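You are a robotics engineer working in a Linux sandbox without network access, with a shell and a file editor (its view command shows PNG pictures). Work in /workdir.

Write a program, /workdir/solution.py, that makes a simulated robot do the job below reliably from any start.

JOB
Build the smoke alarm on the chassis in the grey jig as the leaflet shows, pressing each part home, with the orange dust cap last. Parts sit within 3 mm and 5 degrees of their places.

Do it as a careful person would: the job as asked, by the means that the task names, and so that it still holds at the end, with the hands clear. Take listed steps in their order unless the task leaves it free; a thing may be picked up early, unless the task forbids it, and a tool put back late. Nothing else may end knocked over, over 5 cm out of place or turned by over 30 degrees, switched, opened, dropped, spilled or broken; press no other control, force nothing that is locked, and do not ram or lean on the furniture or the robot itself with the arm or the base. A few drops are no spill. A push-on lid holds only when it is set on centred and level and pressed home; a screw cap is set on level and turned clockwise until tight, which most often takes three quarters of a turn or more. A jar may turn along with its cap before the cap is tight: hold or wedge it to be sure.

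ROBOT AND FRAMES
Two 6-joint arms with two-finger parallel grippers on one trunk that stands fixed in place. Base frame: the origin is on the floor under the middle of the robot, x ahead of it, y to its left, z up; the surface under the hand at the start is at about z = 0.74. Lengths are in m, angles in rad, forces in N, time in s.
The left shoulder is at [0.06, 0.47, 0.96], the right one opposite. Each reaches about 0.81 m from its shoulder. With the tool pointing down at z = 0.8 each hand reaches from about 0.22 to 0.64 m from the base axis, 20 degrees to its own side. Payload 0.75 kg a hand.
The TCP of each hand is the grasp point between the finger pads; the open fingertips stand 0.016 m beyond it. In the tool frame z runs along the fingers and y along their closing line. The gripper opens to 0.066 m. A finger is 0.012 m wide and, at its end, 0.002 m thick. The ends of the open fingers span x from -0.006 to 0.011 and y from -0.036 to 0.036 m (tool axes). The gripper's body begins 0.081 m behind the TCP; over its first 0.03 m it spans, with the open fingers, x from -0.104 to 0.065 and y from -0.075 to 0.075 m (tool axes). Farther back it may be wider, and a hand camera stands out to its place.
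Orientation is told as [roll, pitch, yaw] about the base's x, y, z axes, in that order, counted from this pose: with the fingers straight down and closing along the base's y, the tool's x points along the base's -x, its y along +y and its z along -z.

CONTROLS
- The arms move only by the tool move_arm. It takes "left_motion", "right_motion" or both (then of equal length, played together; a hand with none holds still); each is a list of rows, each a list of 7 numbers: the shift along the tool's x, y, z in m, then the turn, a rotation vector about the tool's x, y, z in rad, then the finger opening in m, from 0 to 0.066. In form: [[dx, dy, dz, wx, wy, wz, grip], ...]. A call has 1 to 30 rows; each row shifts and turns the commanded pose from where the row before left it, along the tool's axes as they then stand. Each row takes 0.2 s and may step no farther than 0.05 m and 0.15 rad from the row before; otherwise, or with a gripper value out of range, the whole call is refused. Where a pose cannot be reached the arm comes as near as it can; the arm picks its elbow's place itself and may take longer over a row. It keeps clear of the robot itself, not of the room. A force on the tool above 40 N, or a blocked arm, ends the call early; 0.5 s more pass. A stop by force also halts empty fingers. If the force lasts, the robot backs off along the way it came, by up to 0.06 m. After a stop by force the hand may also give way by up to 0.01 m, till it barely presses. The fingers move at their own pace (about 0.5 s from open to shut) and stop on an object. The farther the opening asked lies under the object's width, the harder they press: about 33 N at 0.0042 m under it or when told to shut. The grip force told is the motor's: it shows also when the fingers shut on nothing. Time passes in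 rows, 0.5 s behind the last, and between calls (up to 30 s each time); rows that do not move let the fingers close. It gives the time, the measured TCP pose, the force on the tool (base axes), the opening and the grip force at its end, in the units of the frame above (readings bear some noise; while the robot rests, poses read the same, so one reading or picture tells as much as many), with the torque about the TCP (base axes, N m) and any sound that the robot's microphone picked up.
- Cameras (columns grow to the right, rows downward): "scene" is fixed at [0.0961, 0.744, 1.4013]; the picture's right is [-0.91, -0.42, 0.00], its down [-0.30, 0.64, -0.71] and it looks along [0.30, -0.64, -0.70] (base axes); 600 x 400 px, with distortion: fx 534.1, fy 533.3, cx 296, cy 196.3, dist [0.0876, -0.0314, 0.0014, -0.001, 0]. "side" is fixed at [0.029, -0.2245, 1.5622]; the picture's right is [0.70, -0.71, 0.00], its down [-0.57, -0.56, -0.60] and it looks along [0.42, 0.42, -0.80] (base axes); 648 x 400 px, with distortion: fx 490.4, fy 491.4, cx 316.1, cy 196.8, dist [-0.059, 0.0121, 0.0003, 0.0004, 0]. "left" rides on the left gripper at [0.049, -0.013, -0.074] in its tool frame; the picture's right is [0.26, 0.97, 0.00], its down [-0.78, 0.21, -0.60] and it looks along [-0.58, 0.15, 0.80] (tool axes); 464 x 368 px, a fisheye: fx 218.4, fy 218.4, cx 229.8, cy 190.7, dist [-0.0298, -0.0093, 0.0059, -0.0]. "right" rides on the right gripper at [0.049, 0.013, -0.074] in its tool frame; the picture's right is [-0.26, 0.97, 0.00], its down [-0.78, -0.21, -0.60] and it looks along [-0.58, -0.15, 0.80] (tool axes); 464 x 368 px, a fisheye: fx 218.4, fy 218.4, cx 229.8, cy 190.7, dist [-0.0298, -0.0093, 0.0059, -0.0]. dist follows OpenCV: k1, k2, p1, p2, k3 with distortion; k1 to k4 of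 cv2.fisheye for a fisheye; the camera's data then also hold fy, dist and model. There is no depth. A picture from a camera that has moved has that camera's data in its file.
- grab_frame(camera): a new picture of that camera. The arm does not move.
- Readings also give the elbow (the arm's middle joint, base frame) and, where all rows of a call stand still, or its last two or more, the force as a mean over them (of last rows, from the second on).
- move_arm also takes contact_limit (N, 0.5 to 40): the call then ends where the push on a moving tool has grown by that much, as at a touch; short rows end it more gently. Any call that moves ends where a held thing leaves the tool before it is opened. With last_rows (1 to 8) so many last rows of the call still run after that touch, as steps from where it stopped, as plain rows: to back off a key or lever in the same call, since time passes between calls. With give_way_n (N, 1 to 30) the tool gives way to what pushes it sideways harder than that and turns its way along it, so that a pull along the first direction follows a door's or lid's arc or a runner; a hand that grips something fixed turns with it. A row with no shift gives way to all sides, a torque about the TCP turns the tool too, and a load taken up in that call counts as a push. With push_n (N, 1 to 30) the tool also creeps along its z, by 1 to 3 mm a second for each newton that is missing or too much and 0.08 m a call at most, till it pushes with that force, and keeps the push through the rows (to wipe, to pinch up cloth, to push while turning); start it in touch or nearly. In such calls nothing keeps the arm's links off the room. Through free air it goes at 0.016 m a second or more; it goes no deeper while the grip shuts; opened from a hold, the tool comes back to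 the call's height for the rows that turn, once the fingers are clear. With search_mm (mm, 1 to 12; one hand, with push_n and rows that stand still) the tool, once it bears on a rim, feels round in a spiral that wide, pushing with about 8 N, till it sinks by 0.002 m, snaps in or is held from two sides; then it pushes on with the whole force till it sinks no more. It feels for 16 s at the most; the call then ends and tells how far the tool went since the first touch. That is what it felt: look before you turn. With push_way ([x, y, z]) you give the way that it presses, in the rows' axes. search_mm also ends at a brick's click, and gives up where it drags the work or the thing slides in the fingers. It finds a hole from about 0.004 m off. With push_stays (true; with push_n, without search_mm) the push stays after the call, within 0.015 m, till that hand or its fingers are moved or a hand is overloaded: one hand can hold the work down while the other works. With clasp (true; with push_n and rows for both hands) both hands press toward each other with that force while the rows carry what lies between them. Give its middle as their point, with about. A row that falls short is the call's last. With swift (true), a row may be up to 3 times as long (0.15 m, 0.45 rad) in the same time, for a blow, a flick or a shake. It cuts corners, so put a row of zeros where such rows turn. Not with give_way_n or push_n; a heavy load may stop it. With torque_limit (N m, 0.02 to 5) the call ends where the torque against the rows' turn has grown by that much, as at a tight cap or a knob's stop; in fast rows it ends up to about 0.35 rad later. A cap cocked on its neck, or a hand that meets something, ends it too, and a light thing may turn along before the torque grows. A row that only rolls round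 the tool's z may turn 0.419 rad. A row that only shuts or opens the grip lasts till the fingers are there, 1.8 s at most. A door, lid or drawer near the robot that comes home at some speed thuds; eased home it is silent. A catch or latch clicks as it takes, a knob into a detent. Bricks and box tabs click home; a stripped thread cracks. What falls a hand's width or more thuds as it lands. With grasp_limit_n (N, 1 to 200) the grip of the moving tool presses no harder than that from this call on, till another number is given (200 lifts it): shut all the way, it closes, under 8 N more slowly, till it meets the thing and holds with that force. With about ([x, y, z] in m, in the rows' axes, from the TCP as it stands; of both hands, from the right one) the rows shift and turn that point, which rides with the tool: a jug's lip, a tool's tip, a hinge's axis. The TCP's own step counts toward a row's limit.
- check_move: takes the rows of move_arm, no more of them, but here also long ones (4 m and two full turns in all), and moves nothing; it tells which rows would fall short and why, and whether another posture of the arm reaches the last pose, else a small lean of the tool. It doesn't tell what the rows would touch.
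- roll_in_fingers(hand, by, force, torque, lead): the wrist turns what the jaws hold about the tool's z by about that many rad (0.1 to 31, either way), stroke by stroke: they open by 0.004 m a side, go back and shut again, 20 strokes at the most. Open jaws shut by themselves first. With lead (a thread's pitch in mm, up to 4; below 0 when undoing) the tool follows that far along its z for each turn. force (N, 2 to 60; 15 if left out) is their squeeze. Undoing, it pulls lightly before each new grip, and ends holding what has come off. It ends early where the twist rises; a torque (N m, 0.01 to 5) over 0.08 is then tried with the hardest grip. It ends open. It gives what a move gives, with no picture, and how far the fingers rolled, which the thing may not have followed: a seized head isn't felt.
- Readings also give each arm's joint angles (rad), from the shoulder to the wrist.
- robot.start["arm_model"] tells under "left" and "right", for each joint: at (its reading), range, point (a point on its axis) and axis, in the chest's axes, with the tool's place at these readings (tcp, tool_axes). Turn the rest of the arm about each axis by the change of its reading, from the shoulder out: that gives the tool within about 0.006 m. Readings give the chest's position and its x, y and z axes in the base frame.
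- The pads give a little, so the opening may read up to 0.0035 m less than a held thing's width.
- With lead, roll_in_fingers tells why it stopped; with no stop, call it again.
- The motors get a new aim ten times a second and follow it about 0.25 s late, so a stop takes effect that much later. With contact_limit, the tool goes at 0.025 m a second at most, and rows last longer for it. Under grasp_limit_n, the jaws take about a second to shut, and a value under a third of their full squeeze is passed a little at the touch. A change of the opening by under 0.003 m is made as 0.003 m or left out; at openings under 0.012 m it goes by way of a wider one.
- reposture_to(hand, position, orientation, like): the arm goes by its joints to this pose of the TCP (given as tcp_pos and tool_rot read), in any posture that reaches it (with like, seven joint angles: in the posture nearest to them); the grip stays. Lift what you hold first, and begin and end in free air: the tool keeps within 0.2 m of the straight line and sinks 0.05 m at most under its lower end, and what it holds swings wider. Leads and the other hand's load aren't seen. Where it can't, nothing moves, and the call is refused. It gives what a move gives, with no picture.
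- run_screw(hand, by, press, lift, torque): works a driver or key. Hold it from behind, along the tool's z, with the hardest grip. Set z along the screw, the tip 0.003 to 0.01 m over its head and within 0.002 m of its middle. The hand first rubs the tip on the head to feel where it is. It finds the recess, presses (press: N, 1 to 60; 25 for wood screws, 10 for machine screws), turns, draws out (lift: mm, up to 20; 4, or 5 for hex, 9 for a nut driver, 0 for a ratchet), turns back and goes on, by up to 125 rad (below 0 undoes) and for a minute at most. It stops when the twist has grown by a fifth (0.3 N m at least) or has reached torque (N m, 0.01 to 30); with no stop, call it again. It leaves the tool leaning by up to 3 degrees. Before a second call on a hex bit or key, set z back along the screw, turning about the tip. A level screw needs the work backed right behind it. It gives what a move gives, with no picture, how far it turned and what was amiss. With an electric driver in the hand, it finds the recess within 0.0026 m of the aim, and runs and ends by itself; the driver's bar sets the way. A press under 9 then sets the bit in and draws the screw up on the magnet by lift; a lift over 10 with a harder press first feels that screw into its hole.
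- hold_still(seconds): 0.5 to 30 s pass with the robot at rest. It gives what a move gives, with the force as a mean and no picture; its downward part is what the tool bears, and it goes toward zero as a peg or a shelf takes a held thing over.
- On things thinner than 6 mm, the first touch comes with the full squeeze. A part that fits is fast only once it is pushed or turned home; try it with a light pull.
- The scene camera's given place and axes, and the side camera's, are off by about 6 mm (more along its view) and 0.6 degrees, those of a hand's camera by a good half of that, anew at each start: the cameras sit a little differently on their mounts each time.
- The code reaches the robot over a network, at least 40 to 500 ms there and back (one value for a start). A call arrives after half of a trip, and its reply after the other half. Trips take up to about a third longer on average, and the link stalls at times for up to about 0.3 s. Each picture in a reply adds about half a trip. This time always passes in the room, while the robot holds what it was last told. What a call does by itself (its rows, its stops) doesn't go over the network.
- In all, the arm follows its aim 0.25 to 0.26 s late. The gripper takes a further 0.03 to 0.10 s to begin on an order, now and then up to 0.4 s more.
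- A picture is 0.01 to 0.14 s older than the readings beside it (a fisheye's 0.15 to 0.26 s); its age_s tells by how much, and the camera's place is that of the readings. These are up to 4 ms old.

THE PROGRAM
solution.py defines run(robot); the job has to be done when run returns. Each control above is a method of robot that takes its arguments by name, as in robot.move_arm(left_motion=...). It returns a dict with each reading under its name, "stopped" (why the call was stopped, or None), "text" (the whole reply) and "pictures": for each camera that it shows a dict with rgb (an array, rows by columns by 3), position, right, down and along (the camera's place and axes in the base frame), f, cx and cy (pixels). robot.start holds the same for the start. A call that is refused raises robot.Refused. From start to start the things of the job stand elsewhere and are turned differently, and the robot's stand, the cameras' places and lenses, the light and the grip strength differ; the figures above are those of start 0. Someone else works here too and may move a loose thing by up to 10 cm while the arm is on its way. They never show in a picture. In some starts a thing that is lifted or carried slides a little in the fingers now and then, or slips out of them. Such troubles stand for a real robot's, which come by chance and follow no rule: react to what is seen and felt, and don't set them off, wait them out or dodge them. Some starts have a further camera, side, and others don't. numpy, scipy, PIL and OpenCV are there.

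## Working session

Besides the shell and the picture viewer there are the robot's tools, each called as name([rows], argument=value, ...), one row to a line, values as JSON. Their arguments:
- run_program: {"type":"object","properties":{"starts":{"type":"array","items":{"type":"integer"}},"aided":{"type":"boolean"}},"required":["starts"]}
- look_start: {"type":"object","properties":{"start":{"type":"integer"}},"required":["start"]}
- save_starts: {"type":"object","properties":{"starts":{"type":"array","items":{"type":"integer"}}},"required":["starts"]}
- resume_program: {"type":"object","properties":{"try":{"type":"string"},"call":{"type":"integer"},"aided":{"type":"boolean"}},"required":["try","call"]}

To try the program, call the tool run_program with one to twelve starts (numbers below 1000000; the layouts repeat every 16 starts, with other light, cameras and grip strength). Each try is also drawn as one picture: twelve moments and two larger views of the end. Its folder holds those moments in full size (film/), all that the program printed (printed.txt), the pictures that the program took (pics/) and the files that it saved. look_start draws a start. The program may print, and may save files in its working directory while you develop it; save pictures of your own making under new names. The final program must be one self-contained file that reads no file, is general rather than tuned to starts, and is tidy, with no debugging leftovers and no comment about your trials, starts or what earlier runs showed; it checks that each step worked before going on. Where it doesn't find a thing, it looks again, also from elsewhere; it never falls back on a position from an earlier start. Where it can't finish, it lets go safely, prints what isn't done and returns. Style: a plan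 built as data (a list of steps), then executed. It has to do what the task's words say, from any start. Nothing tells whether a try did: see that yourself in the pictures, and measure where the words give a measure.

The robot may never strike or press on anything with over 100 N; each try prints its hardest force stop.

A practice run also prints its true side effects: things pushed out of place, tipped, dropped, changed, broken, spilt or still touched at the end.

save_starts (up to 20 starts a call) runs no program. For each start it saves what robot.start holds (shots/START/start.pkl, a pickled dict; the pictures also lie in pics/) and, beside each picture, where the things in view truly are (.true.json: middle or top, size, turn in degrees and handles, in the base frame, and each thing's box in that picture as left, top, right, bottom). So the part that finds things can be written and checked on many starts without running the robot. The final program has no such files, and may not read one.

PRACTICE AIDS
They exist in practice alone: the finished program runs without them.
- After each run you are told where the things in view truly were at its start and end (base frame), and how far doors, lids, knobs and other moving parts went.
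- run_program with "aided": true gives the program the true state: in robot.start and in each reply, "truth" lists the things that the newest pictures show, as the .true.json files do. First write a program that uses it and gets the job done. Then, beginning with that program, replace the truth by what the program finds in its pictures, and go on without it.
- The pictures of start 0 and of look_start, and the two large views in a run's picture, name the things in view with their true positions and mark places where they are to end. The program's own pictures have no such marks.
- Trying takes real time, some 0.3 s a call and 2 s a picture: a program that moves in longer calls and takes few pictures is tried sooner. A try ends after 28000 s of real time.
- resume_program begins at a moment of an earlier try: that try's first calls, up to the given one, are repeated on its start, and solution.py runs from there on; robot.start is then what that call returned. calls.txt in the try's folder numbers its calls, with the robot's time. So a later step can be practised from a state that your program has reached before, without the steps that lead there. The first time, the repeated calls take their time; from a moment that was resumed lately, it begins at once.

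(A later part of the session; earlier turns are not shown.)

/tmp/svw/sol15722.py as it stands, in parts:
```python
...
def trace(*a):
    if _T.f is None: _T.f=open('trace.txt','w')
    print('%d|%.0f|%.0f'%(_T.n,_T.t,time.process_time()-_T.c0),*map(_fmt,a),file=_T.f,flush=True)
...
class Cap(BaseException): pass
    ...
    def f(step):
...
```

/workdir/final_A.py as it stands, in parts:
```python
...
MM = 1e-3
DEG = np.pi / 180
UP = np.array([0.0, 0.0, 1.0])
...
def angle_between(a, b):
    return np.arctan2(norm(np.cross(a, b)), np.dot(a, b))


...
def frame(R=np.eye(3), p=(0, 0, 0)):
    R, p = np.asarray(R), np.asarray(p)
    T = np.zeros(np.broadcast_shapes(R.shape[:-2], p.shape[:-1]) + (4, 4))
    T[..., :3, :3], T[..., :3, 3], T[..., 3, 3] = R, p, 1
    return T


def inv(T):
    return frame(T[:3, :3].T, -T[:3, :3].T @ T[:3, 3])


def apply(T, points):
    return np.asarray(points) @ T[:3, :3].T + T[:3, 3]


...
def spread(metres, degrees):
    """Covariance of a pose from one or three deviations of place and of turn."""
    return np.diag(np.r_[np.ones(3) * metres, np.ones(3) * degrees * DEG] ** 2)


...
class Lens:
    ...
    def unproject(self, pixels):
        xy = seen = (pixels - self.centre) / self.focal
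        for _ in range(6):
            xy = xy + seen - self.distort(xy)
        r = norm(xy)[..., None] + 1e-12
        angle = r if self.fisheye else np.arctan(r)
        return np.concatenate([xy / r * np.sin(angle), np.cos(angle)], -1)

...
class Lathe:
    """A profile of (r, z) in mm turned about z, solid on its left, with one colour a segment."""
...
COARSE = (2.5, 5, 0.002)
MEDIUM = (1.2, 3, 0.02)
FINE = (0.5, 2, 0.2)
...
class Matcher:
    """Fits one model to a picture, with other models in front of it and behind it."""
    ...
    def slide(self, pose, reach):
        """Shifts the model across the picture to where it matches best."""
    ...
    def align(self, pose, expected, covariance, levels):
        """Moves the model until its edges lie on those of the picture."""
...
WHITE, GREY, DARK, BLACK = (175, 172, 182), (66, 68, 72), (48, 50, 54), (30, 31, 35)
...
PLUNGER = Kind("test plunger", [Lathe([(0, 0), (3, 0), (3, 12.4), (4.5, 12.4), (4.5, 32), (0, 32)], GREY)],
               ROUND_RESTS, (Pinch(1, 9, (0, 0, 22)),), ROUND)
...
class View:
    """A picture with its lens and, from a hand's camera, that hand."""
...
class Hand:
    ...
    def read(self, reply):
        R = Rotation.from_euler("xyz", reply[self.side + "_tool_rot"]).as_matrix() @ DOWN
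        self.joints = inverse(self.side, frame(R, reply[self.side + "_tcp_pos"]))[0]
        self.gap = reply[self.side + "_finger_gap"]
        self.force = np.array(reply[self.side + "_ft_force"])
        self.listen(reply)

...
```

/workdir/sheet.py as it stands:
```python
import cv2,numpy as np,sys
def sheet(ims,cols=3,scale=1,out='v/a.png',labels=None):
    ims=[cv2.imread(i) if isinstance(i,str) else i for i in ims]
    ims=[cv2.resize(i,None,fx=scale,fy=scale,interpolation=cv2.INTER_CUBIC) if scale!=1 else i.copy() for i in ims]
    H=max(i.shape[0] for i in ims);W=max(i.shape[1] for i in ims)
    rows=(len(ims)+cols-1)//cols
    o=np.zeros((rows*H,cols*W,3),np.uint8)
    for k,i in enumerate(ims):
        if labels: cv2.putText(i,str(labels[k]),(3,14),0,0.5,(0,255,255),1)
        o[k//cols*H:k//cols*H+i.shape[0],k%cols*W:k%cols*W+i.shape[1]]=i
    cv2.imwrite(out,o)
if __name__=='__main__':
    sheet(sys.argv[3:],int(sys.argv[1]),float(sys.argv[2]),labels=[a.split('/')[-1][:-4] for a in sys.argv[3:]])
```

View /workdir/v/a.png

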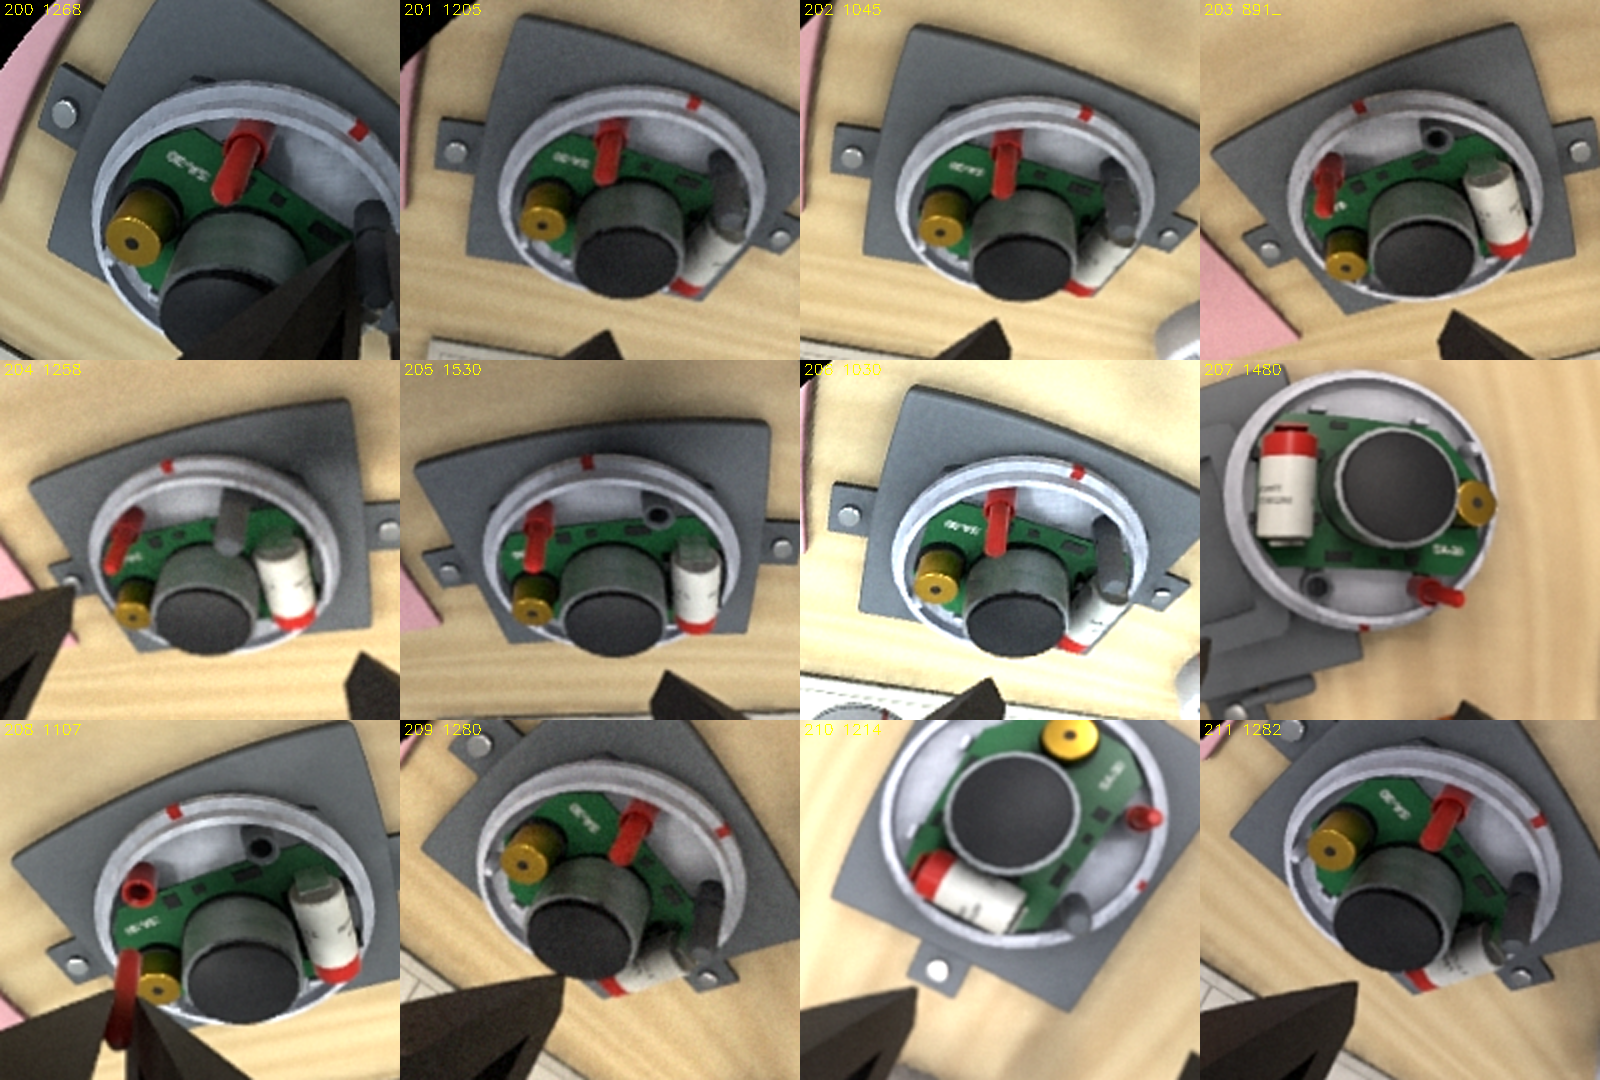

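```bash
cd /workdir && python - <<'E'
import glob,cv2
from sheet import sheet
def pics(run): return [f for f in sorted(glob.glob(f'runs/{run}/pics/*.png'),key=lambda f:int(f.split('/')[-1].split('_')[0])) if not f.split('/')[-1].startswith('000') and ('left' in f or 'right' in f)]
F=pics('036_start207'); ims=[];labs=[]
for n in (275,277,278,279,281,293,294,295,296,297,313,314,315,316,317):
    im=cv2.imread(F[n-1])[90:240,140:340]; ims.append(cv2.resize(cv2.convertScaleAbs(im,alpha=1.7),None,fx=1.8,fy=1.8,interpolation=cv2.INTER_CUBIC)); labs.append(n)
G=pics('036_start200'); k=[i for i,f in enumerate(G) if f.split('/')[-1].startswith('1268')][0]
ims.append(cv2.resize(cv2.convertScaleAbs(cv2.imread(G[k+1])[10:310,30:430],alpha=1.3),(360,270))); labs.append('start 200')
sheet(ims,4,1,labels=labs)
E
awk '$2>1520 && $2<1565' runs/036_start207/calls.txt | tr '\n' ';'
```

```text
1107 1520.5 s move_arm;1108 1520.7 s grab_frame;1109 1522.1 s move_arm;1110 1523.2 s move_arm;1111 1523.4 s grab_frame;1112 1524.8 s move_arm;1113 1525.9 s move_arm;1114 1526.1 s grab_frame;1115 1527.6 s move_arm;1116 1528.7 s move_arm;1117 1528.9 s grab_frame;1118 1530.3 s move_arm;1119 1531.6 s move_arm;1120 1531.7 s grab_frame;1121 1534.7 s move_arm;1122 1536.0 s move_arm;1123 1536.1 s grab_frame;1124 1542.9 s move_arm;1125 1544.2 s move_arm;1126 1544.4 s grab_frame;1127 1547.4 s move_arm;1128 1548.7 s move_arm;1129 1549.0 s grab_frame;1130 1551.2 s move_arm;1131 1553.4 s move_arm;1132 1553.6 s grab_frame;1133 1556.7 s move_arm;1134 1556.9 s grab_frame;1135 1559.8 s move_arm;1136 1560.0 s grab_frame;1137 1561.8 s move_arm;1138 1562.0 s grab_frame;1139 1563.4 s move_arm;1140 1563.6 s grab_frame;1141 1564.9 s move_arm;
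```

View /workdir/v/a.png

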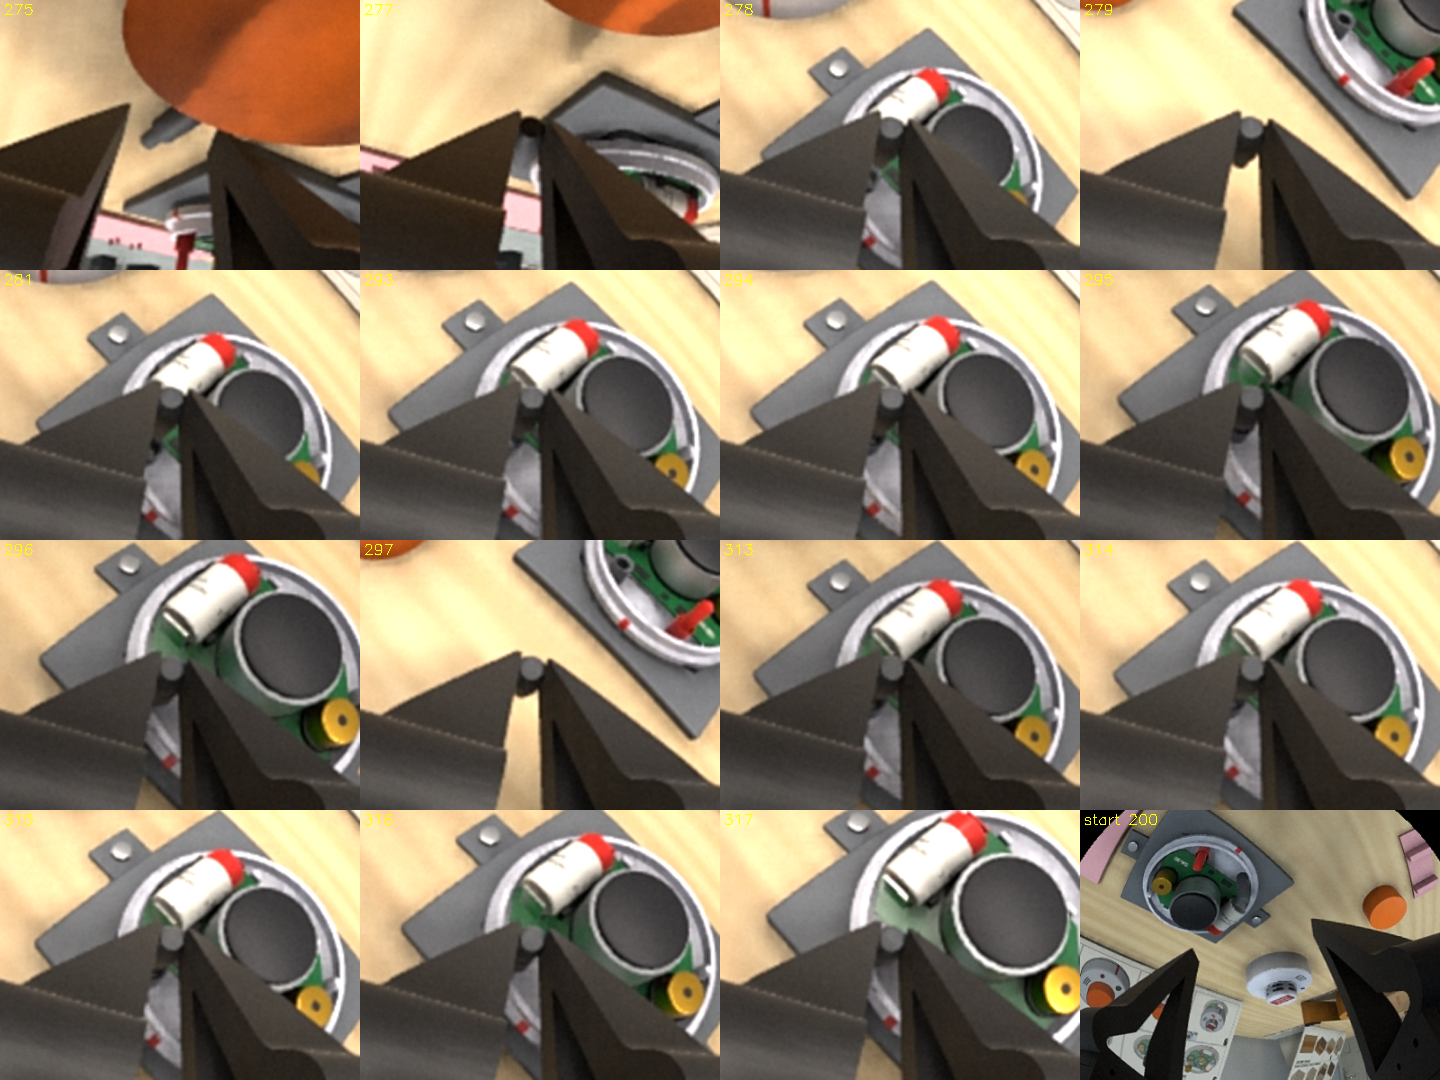

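```bash
cd /workdir && python - <<'E'
import glob,cv2
from sheet import sheet
def pics(run): return [f for f in sorted(glob.glob(f'runs/{run}/pics/*.png'),key=lambda f:int(f.split('/')[-1].split('_')[0])) if not f.split('/')[-1].startswith('000') and ('left' in f or 'right' in f)]
F=pics('036_start207'); ims=[];labs=[]
for n in (271,272,273,274):
    ims.append(cv2.resize(cv2.convertScaleAbs(cv2.imread(F[n-1])[40:280,80:400],alpha=1.6),(400,300),interpolation=cv2.INTER_CUBIC)); labs.append(n)
for n in (275,276,277,279,297,313,317,318):
    im=cv2.imread(F[n-1])[130:205,185:285]; ims.append(cv2.resize(cv2.convertScaleAbs(im,alpha=2.3),None,fx=4,fy=4,interpolation=cv2.INTER_CUBIC)); labs.append(n)
sheet(ims,4,1,labels=labs)
E
```

```text
(no output)
```

View /workdir/v/a.png

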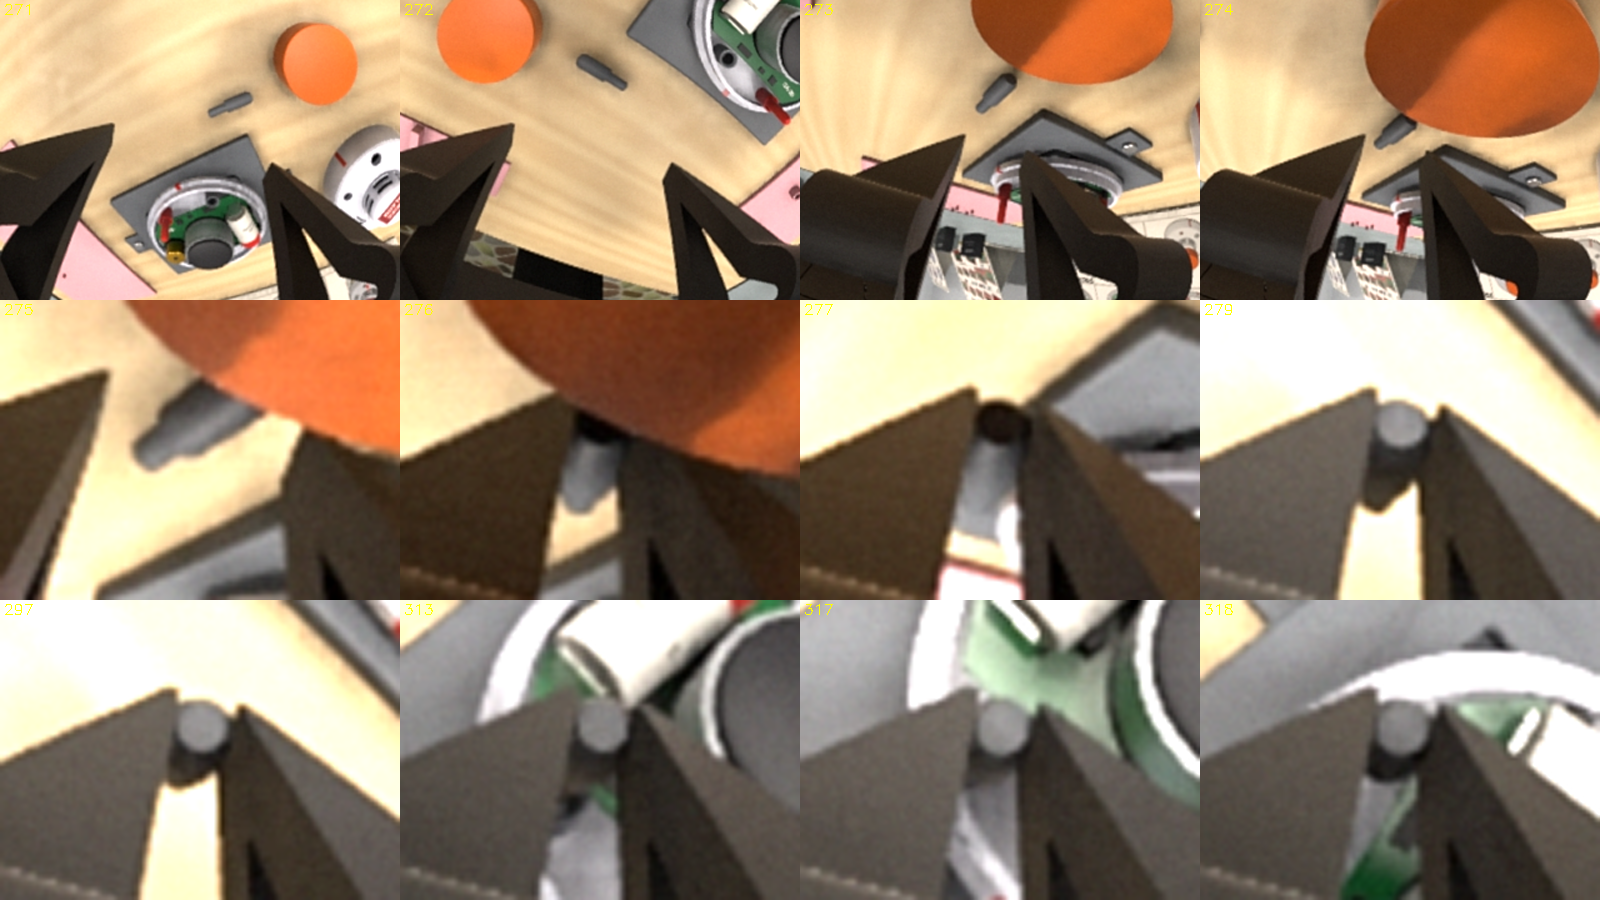

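```bash
cd /workdir && cat > t72.py <<'E'
import glob,re,sys
import numpy as np
rows=[]
for f in sorted(glob.glob('runs/03[0-5]_*/trace.txt')):
    L=open(f).read().split('\n'); name=''; cur=None
    for l in L:
        if ' plan ' in l: name=l.split('plan ')[1][:10]
        if name not in('light pipe','test plung'): continue
        if ' in hand ' in l and 'gripped' not in l:
            v=re.findall(r'\[([^\]]*)\]',l); ax=np.array(v[1].split(),float); pt=np.array(v[0].split(),float)
        if 'DESCEND' in l: cur=[f[5:16],name,round(np.degrees(np.arctan2(ax[0],-ax[2]))),pt.round(0),[], '']; rows.append(cur)
        if cur and ' DEPTH ' in l: cur[4].append(np.array(re.findall(r'\[([^\]]*)\]',l)[0].split(),float).round(0).astype(int).tolist())
        if cur and 'DONE' in l: cur[5]+='DONE'; cur=None
        if cur and 'SETBACK' in l: cur[5]+='S '
        if cur and ' plan ' in l: cur[5]+='replan'; cur=None
for r in sorted(rows,key=lambda r:r[2]): print(*r)
E
python t72.py
```

```text
031_start69 test plung -51 [ 3. -0. -0.] [[1, 1, 0]] DONE
031_start58 light pipe -23 [-1.  0. -4.] [[1, 1, 2]] DONE
031_start69 light pipe -23 [-4.  0. -4.] [[0, -1, 1]] DONE
031_start70 light pipe -23 [-2.  0. -6.] [[0, -1, 2]] DONE
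035_start90 light pipe -23 [-2. -0. -3.] [[2, 2, 2]] DONE
031_start73 test plung -22 [-0. -0. -2.] [[0, 0, 1]] DONE
035_start94 light pipe -21 [-0.  0. -3.] [[0, 1, 4], [-1, 0, 3], [-1, 0, 4], [-1, 1, 5], [-2, -1, 3]] DONE
035_start86 light pipe -20 [-3. -0. -3.] [[-1, 0, 1]] DONE
035_start91 light pipe -20 [-1. -0. -4.] [[-1, 0, 2]] DONE
035_start80 light pipe -19 [-4. -0. -7.] [[2, -2, 15], [2, -2, 15], [-3, -3, 6]] S replan
035_start81 light pipe -19 [-3.  0. -4.] [[0, -1, 0]] DONE
031_start71 light pipe -15 [-1.  0. -3.] [[1, -2, 0]] DONE
031_start60 light pipe -14 [-3. -0. -6.] [[1, -2, -1]] DONE
031_start66 test plung -14 [-0. -0. -3.] [[1, 1, 0]] DONE
031_start67 light pipe -14 [-1. -0. -4.] [[0, -1, 1]] DONE
031_start72 test plung -14 [ 1. -0. -3.] [[1, 0, 0]] DONE
035_start87 light pipe -14 [ 1. -0. -4.] [[1, -1, 0]] DONE
035_start92 light pipe -14 [-1. -0. -4.] [[0, -1, 3]] DONE
031_start61 light pipe -13 [ 0. -0. -8.] [[0, 0, 1]] DONE
035_start88 test plung -13 [-1. -0. -6.] [[1, 1, 1]] DONE
031_start66 light pipe -7 [-1. -0. -4.] [[0, 2, -2]] DONE
031_start68 light pipe -7 [-0.  0. -3.] [[0, 1, 1]] DONE
035_start88 light pipe -7 [-1. -0. -4.] [[-1, 0, 0]] DONE
031_start72 light pipe -6 [-2.  0. -3.] [[0, 0, 0]] DONE
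031_start73 light pipe -6 [-2. -0. -6.] [[2, 2, -1]] DONE
035_start84 light pipe -6 [-1. -0. -4.] [[1, 1, 0]] DONE
035_start92 test plung 0 [ 0. -0. -2.] [[1, -1, -1]] DONE
031_start60 test plung 1 [-0. -0. -3.] [[1, 0, -1]] DONE
031_start61 test plung 1 [-1. -0. -3.] [[1, -1, -2]] DONE
031_start67 test plung 1 [-1. -0. -3.] [[1, -1, 0]] DONE
035_start95 test plung 1 [ 0. -0. -2.] [[0, -1, 0]] DONE
035_start80 test plung 2 [-1. -0. -2.] [[1, 0, -1]] DONE
035_start81 test plung 2 [-1. -0. -3.] [[0, -1, 0]] DONE
035_start91 test plung 2 [-1. -0. -4.] [[1, -1, 0]] DONE
035_start95 light pipe 24 [-1.  0. -4.] [[-1, -1, -1]] DONE
031_start58 test plung 30 [-0.  0. -3.] [[0, -1, 2]] DONE
031_start68 test plung 30 [ 0. -0. -2.] [[0, -1, 2]] DONE
035_start84 test plung 30 [ 1. -0. -4.] [[0, -1, 1]] DONE
035_start90 test plung 30 [-0.  0. -3.] [[0, 0, 0]] DONE
035_start94 test plung 30 [-0.  0. -3.] [[0, 0, -2]] DONE
031_start71 test plung 31 [-1.  0.  0.] [[1, -1, -2]] DONE
035_start87 test plung 31 [ 1. -0. -0.] [[0, 0, -2]] DONE
031_start70 test plung 37 [-1.  0. -2.] [[1, 0, -2]] DONE
035_start86 test plung 38 [ 0. -0. -0.] [[1, 2, -3]] DONE
035_start80 light pipe 43 [-3. -0.  0.] [[-1, 0, 1]] DONE
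```

```bash
cd /workdir && python - <<'E'
import glob,cv2,re
from sheet import sheet
def pics(run): return [f for f in sorted(glob.glob(f'runs/{run}/pics/*.png'),key=lambda f:int(f.split('/')[-1].split('_')[0])) if not f.split('/')[-1].startswith('000') and ('left' in f or 'right' in f)]
ims=[];labs=[]
for d in sorted(glob.glob('runs/035_*')):
    L=open(d+'/trace.txt').read().split('\n')
    n=[int(l.split('|')[0]) for l in L if ' plan test pl' in l]
    if not n: continue
    F=pics(d[5:]); 
    for k in (n[0]+2,):
        im=cv2.imread(F[k-1])[80:200,160:310]; ims.append(cv2.resize(cv2.convertScaleAbs(im,alpha=1.7),None,fx=2.6,fy=2.6,interpolation=cv2.INTER_CUBIC)); labs.append(d[-2:]+' %d'%k)
sheet(ims,4,1,labels=labs)
E
```

```text
(no output)
```

View /workdir/v/a.png

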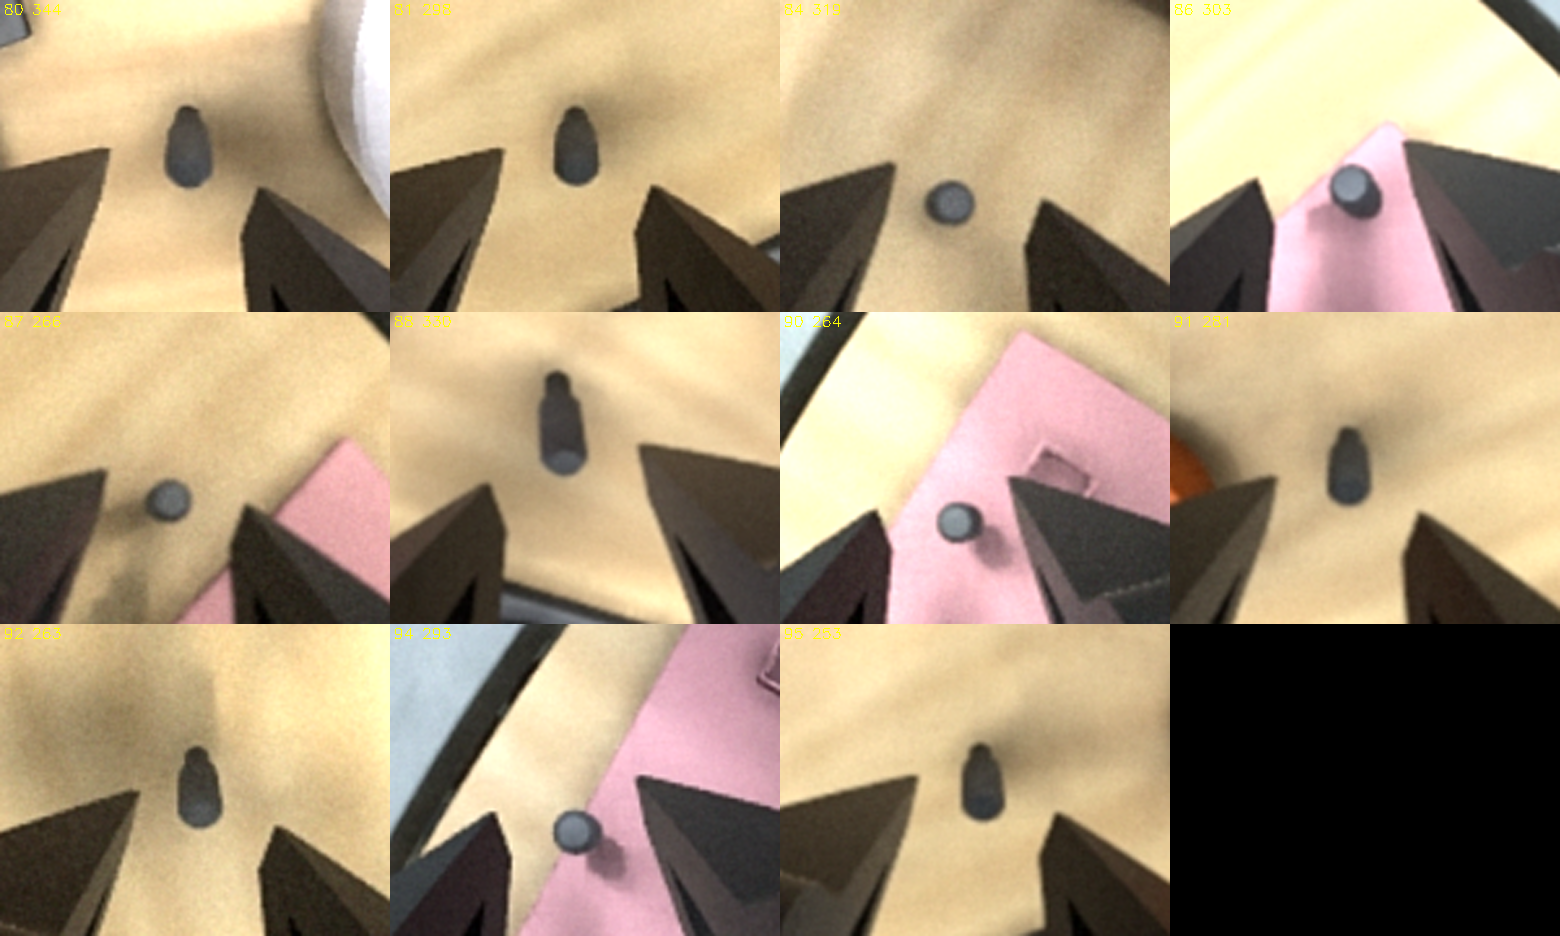

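```bash
cd /workdir && cat src/d_world.py; cat runs/036_start207/pics/$(ls runs/036_start207/pics | grep json | sed -n 20p) | head -c 700
```

```text
from c_models import *  # dev

# ---------------------------------------------------------------- what is known, and how well


class Belief:
    """One Kalman filter over the errors of the arms and the poses of the things."""

    def __init__(self):
        self.covariance = np.zeros((0, 0))
        self.members = []

    def join(self, member, covariance):
        n, m = len(self.covariance), len(covariance)
        self.covariance = np.pad(self.covariance, (0, m))
        member.slot = slice(n, n + m)
        self.members.append(member)
        self.reset(member, covariance)

    def reset(self, member, covariance):
        self.covariance[member.slot], self.covariance[:, member.slot] = 0, 0
        self.covariance[member.slot, member.slot] = covariance

    def widen(self, member, covariance):
        self.covariance[member.slot, member.slot] += covariance

    def rows(self, *blocks):
        """A measurement's Jacobian from pairs of a member and its block."""
        J = np.zeros((6, len(self.covariance)))
        for member, part in blocks:
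            J[:, member.slot] += part
        return J

    def doubt(self, J):
        return J @ self.covariance @ J.T

    def surprise(self, J, information, pull):
        """The squared distance, in deviations, of a measurement from what was expected."""
        residual = np.linalg.lstsq(information, pull, rcond=1e-9)[0]
        return residual @ np.linalg.solve(np.eye(6) + information @ self.doubt(J), pull)

    def update(self, J, information, pull):
        """Takes in a measurement given as its information and that times its residual."""
        gain = self.covariance @ J.T @ np.linalg.inv(np.eye(6) + information @ self.doubt(J))
        change = gain @ pull
        self.covariance = self.covariance - gain @ information @ J @ self.covariance
        self.covariance = (self.covariance + self.covariance.T) / 2
        for member in self.members:
            member.correct(change[member.slot])


class Thing:
    """A rigid thing. Its pose is in the base frame, or in the camera's frame of the hand that holds it."""

    def __init__(self, belief, kind):
        self.belief, self.kind, self.name = belief, kind, kind.name
        self.solids = kind.solids
        self.pose = self.holder = None
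        self.fitted = self.identified = False
        belief.join(self, spread(0.1, 30))

    @property
    def middle(self):
        return apply(self.pose, self.kind.middle)

    @property
    def bottom(self):
        return apply(self.pose, self.kind.points)[:, 2].min()

    @property
    def top(self):
        return apply(self.pose, self.kind.points)[:, 2].max()

    def put(self, pose, covariance, holder=None):
        if self.kind.symmetry == 2 and not holder:
            pose = min(self.kind.alike(pose), key=lambda twin: twin[2, 0] + twin[2, 1])
        self.pose, self.holder = pose, holder
        self.belief.reset(self, covariance)

    def correct(self, change):
        if self.pose is not None:
            self.pose = moved(self.pose, change, self.middle)

    def tie(self, carrier, pose, covariance):
        """Takes the thing as fixed to its carrier, at about that pose."""
        self.put(pose, spread(0.1, 30))
        lever = jacobian(lambda step: moved(carrier.pose, step, carrier.middle), np.zeros(6), self.middle)
        J = self.belief.rows((self, np.eye(6)), (carrier, -lever))
        self.belief.update(J, np.linalg.inv(covariance), np.zeros(6))

    def world_pose(self):
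        return self.holder.camera() @ self.pose if self.holder else self.pose

    def nearest_rest(self):
        """The nearest way of resting: the side that is down, and the rotation that lays it level."""
        R = self.pose[:3, :3]
        if self.kind.round:
            below = R.T @ -UP
            R = R @ rz(np.arctan2(-below[0], below[1]))
        down = min(self.kind.rests, key=lambda side: (R @ side)[2])
        return down, swing(R @ down, -UP)

    def rest_on(self, supports, limit=14):
        """Takes the thing as level, and as on the likelier supports, if what was seen allows it; tells whether so."""
        down, level = self.nearest_rest()
        bottom = self.middle[2] - ((self.kind.points - self.kind.middle) @ down).max()

        def measurement(heights):
            deviations = np.array([0.3 * MM + np.ptp(heights) / 2 if supports else np.inf, 0.4 * DEG, 0.4 * DEG])
            information = np.diag(np.r_[0, 0, deviations ** -2.0, 0])
            pull = information @ np.r_[0, 0, np.mean(heights) - bottom, logm(level)]
            return self.belief.rows((self, np.eye(6))), information, pull

        heights = np.array(supports or [bottom])
        surprises = np.array([self.belief.surprise(*measurement(height)) for height in heights])
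        trace("rest", self.name, (heights - TABLE) / MM, surprises, (bottom - TABLE) / MM, logm(level) / DEG)  # dev
        if surprises.min() < limit:
            self.belief.update(*measurement(heights[surprises < surprises.min() + 5]))
        return surprises.min() < limit


class View:
    """A picture with its lens and, from a hand's camera, that hand."""
    lenses = {}

    def __init__(self, picture, hand=None):
        key = picture["f"], picture["cx"], picture["cy"], picture["rgb"].shape
        if key not in View.lenses:
            View.lenses[key] = Lens(picture)
        self.lens, self.rgb, self.hand = View.lenses[key], picture["rgb"], hand
        axes = np.array([picture["right"], picture["down"], picture["along"]]).T
        self.stated = frame(Rotation.from_matrix(axes).as_matrix(), picture["position"])
        if hand:
            self.joints = inverse(hand.side, self.stated @ inv(hand.mount))[0]
            self.fingers = finger_solids(hand.gap)

    @property
    def camera(self):
        return self.hand.camera(self.joints) if self.hand else self.stated

    @property
    def up(self):
        return self.camera[2, :3]

    def sight(self, point):
        return (point - self.camera[:3, 3]) / norm(point - self.camera[:3, 3])

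    def sees(self, thing):
        return thing.pose is not None and thing.holder in (None, self.hand)

    def pose_of(self, thing):
        return thing.pose if thing.holder else inv(self.camera) @ thing.pose

    def rows(self, thing):
        """How the thing's pose in this picture depends on what is not known exactly."""
        if thing.holder:
            return thing.belief.rows((thing, np.eye(6)))
        into_camera = np.kron(np.eye(2), self.camera[:3, :3].T)
        arm = jacobian(lambda errors: self.hand.camera(self.joints, errors), self.hand.errors, thing.middle)
        return thing.belief.rows((thing, into_camera), (self.hand, -into_camera @ arm))

    def matcher(self, thing, pose, others, margin):
        bodies = [(other.solids, self.pose_of(other)) for other in others if other is not thing and self.sees(other)]
        if thing is not self.hand.fingers:
            bodies.append((self.fingers, self.hand.fingers.pose))
        return Matcher(self, thing.solids, thing.kind.middle, pose, bodies, margin, UP if thing.kind.round else None)

    def match(self, thing, others=(), leeway=0):
        """Fits the thing near where it is expected."""
        expected = self.pose_of(thing)
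        doubt = thing.belief.doubt(self.rows(thing)) + leeway
        pixels = self.lens.focal[0] / norm(apply(expected, thing.kind.middle)) * np.sqrt(
            np.trace(doubt[:3, :3]) / 2 + np.trace(doubt[3:, 3:]) * thing.kind.radius ** 2 / 4)
        reach = int(min(3 * pixels + 2, 70))
        matcher = self.matcher(thing, expected, others, 12 + reach)
        if not matcher.visible:
            return Fit(expected)
        start = matcher.slide(expected, reach)[0] if pixels > 5 and not thing.holder else expected
        covariance = 4 * doubt + spread(0.5 * MM, 0.5)
        fit = matcher.align(start, expected, covariance, [COARSE] * int(pixels > 3) + [MEDIUM, FINE])
        if pixels > 3 and (fit.score < 0.6 or thing.holder and self.shift(thing, fit) > 2):
            fit = max(fit, matcher.align(expected, expected, covariance, [MEDIUM, FINE]), key=lambda fit: fit.score)
        fit.pull = (fit.information + np.linalg.inv(covariance)) @ step_to(
            fit.pose, expected, apply(expected, thing.kind.middle))
        trace_fit(self, thing, matcher, fit, expected, pixels, others, doubt)  # dev
        return fit

    def evidence(self, thing, fit):
        """A fit as a measurement, trusted no more than the thing's size in the picture warrants."""
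        sight = apply(fit.pose, thing.kind.middle)
        distance = norm(sight)
        size = self.lens.focal[0] * thing.kind.radius / distance
        floor = spread(0.0012 * distance, (0.45 / size + 0.002) / DEG)
        floor[:3, :3] += np.outer(sight, sight) * (1.2 * distance / self.lens.focal[0] / thing.kind.girth + 0.001) ** 2
        tilt = (140 if thing.kind.slender else 35) / size ** 2
        floor[3:, 3:] += (np.eye(3) - np.outer(sight, sight) / distance ** 2) * tilt ** 2
        soften = np.linalg.inv(np.eye(6) + fit.information @ floor * (4 if thing is self.hand.held else 1))
        return self.rows(thing), soften @ fit.information, soften @ fit.pull

    def shift(self, thing, fit):
        """By how many pixels a fit lies from where the thing was expected."""
        before, after = (self.lens.project(apply(T, thing.kind.points)) for T in (self.pose_of(thing), fit.pose))
        return np.median(norm(after - before))

    def accept(self, thing, fit):
        thing.belief.update(*self.evidence(thing, fit))

    def observe(self, thing, others=(), least=0.45):
        """Refines the thing's pose from this picture; tells whether it was there."""
        fit = self.match(thing, others)
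        if fit.score >= least:
            self.accept(thing, fit)
        return fit.score >= least

    def recognise(self, thing, place, others, reach, support=TABLE):
        """The best fit of the thing about a place, in any way that it can rest; upside down is less likely."""
        poses = [inv(self.camera) @ pose for pose in thing.kind.ways_to_rest(place, support)]
        pixels = int(min(reach * self.lens.focal[0] / norm(apply(poses[0], thing.kind.middle)), 90))
        matcher = self.matcher(thing, poses[0], others, 25 + pixels)
        tries = sorted([matcher.slide(pose, pixels) for pose in poses if matcher.visible], key=lambda found: -found[1])
        fits, sides = [Fit(poses[0])], set()
        for rank, (pose, _) in enumerate(tries):
            side = tuple(np.round(self.up @ pose[:3, :3]))
            if rank > 2 and side in sides:
                continue
            sides.add(side)
            matcher = self.matcher(thing, pose, others, 16)
            if matcher.visible:
                fits.append(matcher.align(pose, pose, spread(6 * MM, 15), [COARSE, MEDIUM, FINE]))
                fits[-1].spill = matcher.spill(fits[-1].pose) if thing.kind.slender else 0.0
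        trace("  recognise", thing.name, [(f.score, f.proof) for f in fits[1:]]); self.fits = fits[1:]  # dev
        return max(fits, key=lambda fit: fit.proof * (0.88 if self.up @ fit.pose[:3, 2] < -0.7 else 1))

    def adopt(self, thing, fit):
        """Takes a fit as all that is known of the thing."""
        thing.put(self.camera @ fit.pose, spread(40 * MM, 12))
        fit.pull = np.zeros(6)
        self.accept(thing, fit)
{"position": [0.3128, -0.0962, 1.0291], "right": [-0.7111, 0.7031, 0.0022], "down": [0.5632, 0.5676, 0.6005], "along": [0.421, 0.4282, -0.7996], "f": 218.4, "cx": 229.8, "cy": 190.7, "fy": 218.4, "dist": [-0.0298, -0.0093, 0.0059, -0.0], "model": "fisheye", "age_s": 0.195}
```

```bash
cd /workdir && cat > t73.py <<'E'
"plunger of start 207: where it was, from the chassis' pose in each picture"
import glob,json,cv2,numpy as np,importlib.util,sys
spec=importlib.util.spec_from_file_location('A','final_A.py'); A=importlib.util.module_from_spec(spec); sys.modules['A']=A; spec.loader.exec_module(A)
from A import *
def pics(run): return [f for f in sorted(glob.glob(f'runs/{run}/pics/*.png'),key=lambda f:int(f.split('/')[-1].split('_')[0])) if not f.split('/')[-1].startswith('000') and ('left' in f or 'right' in f)]
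def load(f):
    p=json.load(open(f[:-4]+'.json')); p['rgb']=cv2.imread(f)[...,::-1].copy(); return p
if __name__=='__main__':
  F=pics('036_start207')
  # disc centre pixel and the tip pixel
  for n in (279,281,290,293,294,295,296,297,300,312,313,314,315,316,317,318):
    p=load(F[n-1]); v=View(p); T=v.stated
    im=cv2.cvtColor(p['rgb'],cv2.COLOR_RGB2GRAY)
    ray=T[:3,:3]@v.lens.unproject(np.array([235.5,161.5]))
    print(n,F[n-1].split('/')[-1],(T[:3,3]*1e3).round(1),'ray',ray.round(3),'at z=789',((T[:3,3]+ray*(0.789-T[2,3])/ray[2])*1e3).round(1),'range',round((0.789-T[2,3])/ray[2]*1e3,1))
E
python t73.py
```

```text
279 1079_left.png [310.4  72.5 882.8] ray [ 0.426  0.097 -0.9  ] at z=789 [354.8  82.6 789. ] range 104.3
281 1084_left.png [393.5  87.  896. ] ray [ 0.436  0.124 -0.891] at z=789 [445.9 101.9 789. ] range 120.1
290 1110_left.png [392.3  85.6 885.7] ray [ 0.446  0.12  -0.887] at z=789 [441.   98.7 789. ] range 109.0
293 1119_left.png [392.3  85.  885.6] ray [ 0.449  0.119 -0.885] at z=789 [441.3  98.  789. ] range 109.1
294 1122_left.png [391.   84.7 885.2] ray [ 0.45   0.118 -0.885] at z=789 [439.9  97.6 789. ] range 108.7
295 1125_left.png [387.9  84.6 879.4] ray [ 0.436  0.119 -0.892] at z=789 [432.1  96.7 789. ] range 101.4
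296 1128_left.png [387.   84.7 874.1] ray [ 0.428  0.114 -0.897] at z=789 [427.6  95.5 789. ] range 94.9
297 1131_left.png [310.6  73.1 885.8] ray [ 0.42   0.107 -0.901] at z=789 [355.7  84.6 789. ] range 107.4
300 1137_left.png [396.9  92.5 909.2] ray [ 0.389  0.083 -0.917] at z=789 [447.9 103.3 789. ] range 131.0
312 1172_left.png [396.6  85.9 888.2] ray [ 0.395  0.104 -0.913] at z=789 [439.6  97.2 789. ] range 108.7
313 1175_left.png [395.9  85.4 887.6] ray [ 0.402  0.11  -0.909] at z=789 [439.5  97.3 789. ] range 108.5
314 1178_left.png [395.8  85.3 887.7] ray [ 0.403  0.11  -0.909] at z=789 [439.5  97.3 789. ] range 108.6
315 1181_left.png [395.   85.3 887.6] ray [ 0.403  0.11  -0.909] at z=789 [438.7  97.2 789. ] range 108.5
316 1184_left.png [391.5  84.  882.9] ray [ 0.391  0.109 -0.914] at z=789 [431.7  95.2 789. ] range 102.7
317 1187_left.png [389.4  84.1 876.2] ray [ 0.381  0.11  -0.918] at z=789 [425.6  94.6 789. ] range 95.0
318 1190_left.png [395.7  89.  909.5] ray [ 0.385  0.084 -0.919] at z=789 [446.2 100.  789. ] range 131.1
```

```bash
cd /workdir && python - <<'E'
import glob,cv2
from sheet import sheet
from t73 import pics
F=pics('036_start207'); ims=[];labs=[]
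for n in (294,295,296,315,316,317):
    ims.append(cv2.resize(cv2.convertScaleAbs(cv2.imread(F[n-1])[70:300,140:400],alpha=1.6),None,fx=2,fy=2,interpolation=cv2.INTER_CUBIC)); labs.append(n)
sheet(ims,3,1,labels=labs)
E
```

```text
(no output)
```

View /workdir/v/a.png

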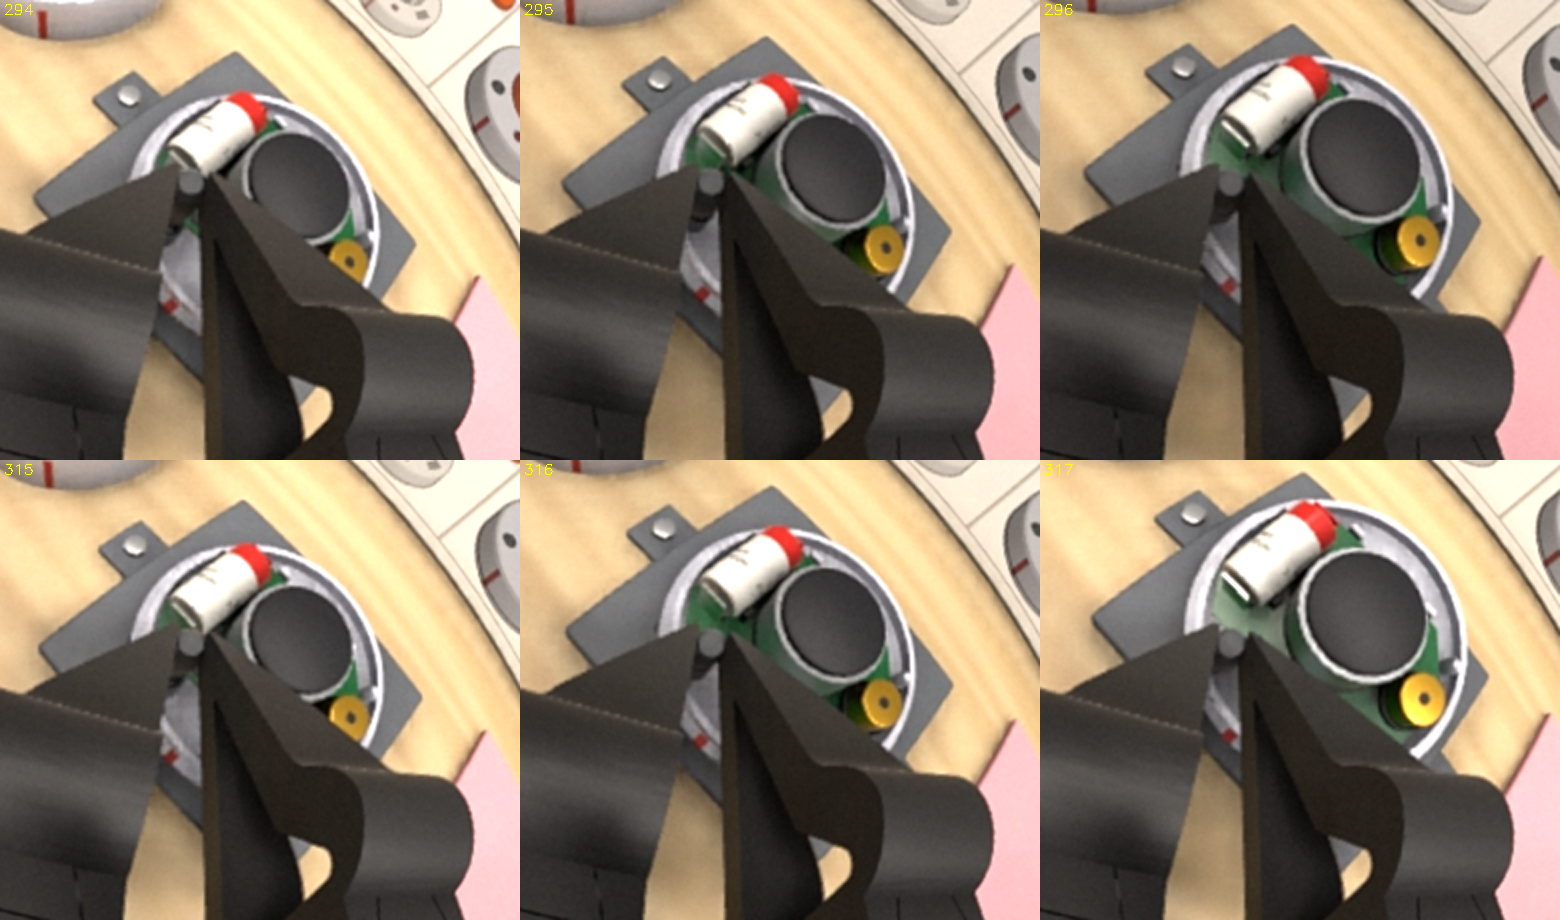

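```bash
cd /workdir && cat > t74.py <<'E'
from t73 import *
import re
S=[]
for d in sorted(glob.glob('runs/035_*'))+sorted(glob.glob('runs/031_*')):
    L=open(d+'/trace.txt').read().split('\n')
    k=[i for i,l in enumerate(L) if ' plan test pl' in l]
    if not k: continue
    t=[l for l in L[:k[0]] if 'TRUTH test pl' in l][-1]
    v=re.findall(r'\[([^\]]*)\]',t); c=np.array(v[0].split(),float)*1e-3+[0,0,.74]
    if abs(float(v[2].split()[2]))<.9: continue
    n=int(L[k[0]].split('|')[0]); F=pics(d[5:])
    for m in (n-1,n,n+1,n+2):
        view=View(load(F[m-1])); pose=inv(view.stated)@frame(p=c-[0,0,.016])
        M=Matcher(view,PLUNGER.solids,PLUNGER.middle,pose,[],70,UP)
        if not M.visible: continue
        pose,s=M.slide(pose,45)
        M=Matcher(view,PLUNGER.solids,PLUNGER.middle,pose,[],14,UP)
        fit=M.align(pose,pose,spread(4*MM,3),[COARSE,MEDIUM,FINE])
        if fit.score>0.7: S.append((view,fit.pose,angle_between(fit.pose[:3,2],-apply(fit.pose,PLUNGER.middle))/DEG))
print(len(S)); ang=np.array([s[2] for s in S]); print((ang<15).sum())
def test(prof):
    sol=[Lathe(prof,GREY)]; o=[]
    for view,pose,a in S:
        M=Matcher(view,sol,PLUNGER.middle,pose,[],14,UP); f=M.align(pose,pose,spread(2*MM,2),[MEDIUM,FINE]); o.append(f.edges)
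    o=np.array(o); return o[ang<15].mean().round(4),o[ang>=15].mean().round(4)
base=[(0,0),(3,0),(3,12.4),(4.5,12.4)]
print('plain',test(base+[(4.5,32),(0,32)]))
for r in (2.9,3.3,3.7):
    for h in (1,2,3,4.5):
        print(r,h,test(base+[(4.5,32-h),(r,32),(0,32)]),flush=True)
E
time python t74.py
```

```text
88
37
plain (np.float64(0.9251), np.float64(0.9665))
2.9 1 (np.float64(0.9634), np.float64(0.9768))
2.9 2 (np.float64(0.968), np.float64(0.9824))
2.9 3 (np.float64(0.9704), np.float64(0.9847))
2.9 4.5 (np.float64(0.9679), np.float64(0.9749))
3.3 1 (np.float64(0.9594), np.float64(0.9756))
3.3 2 (np.float64(0.9664), np.float64(0.983))
3.3 3 (np.float64(0.9697), np.float64(0.9836))
3.3 4.5 (np.float64(0.9686), np.float64(0.973))
3.7 1 (np.float64(0.9515), np.float64(0.9748))
3.7 2 (np.float64(0.9598), np.float64(0.9801))
3.7 3 (np.float64(0.9635), np.float64(0.9772))
3.7 4.5 (np.float64(0.9612), np.float64(0.97))
real	0m22.655s
user	0m22.333s
sys	0m0.322s
```

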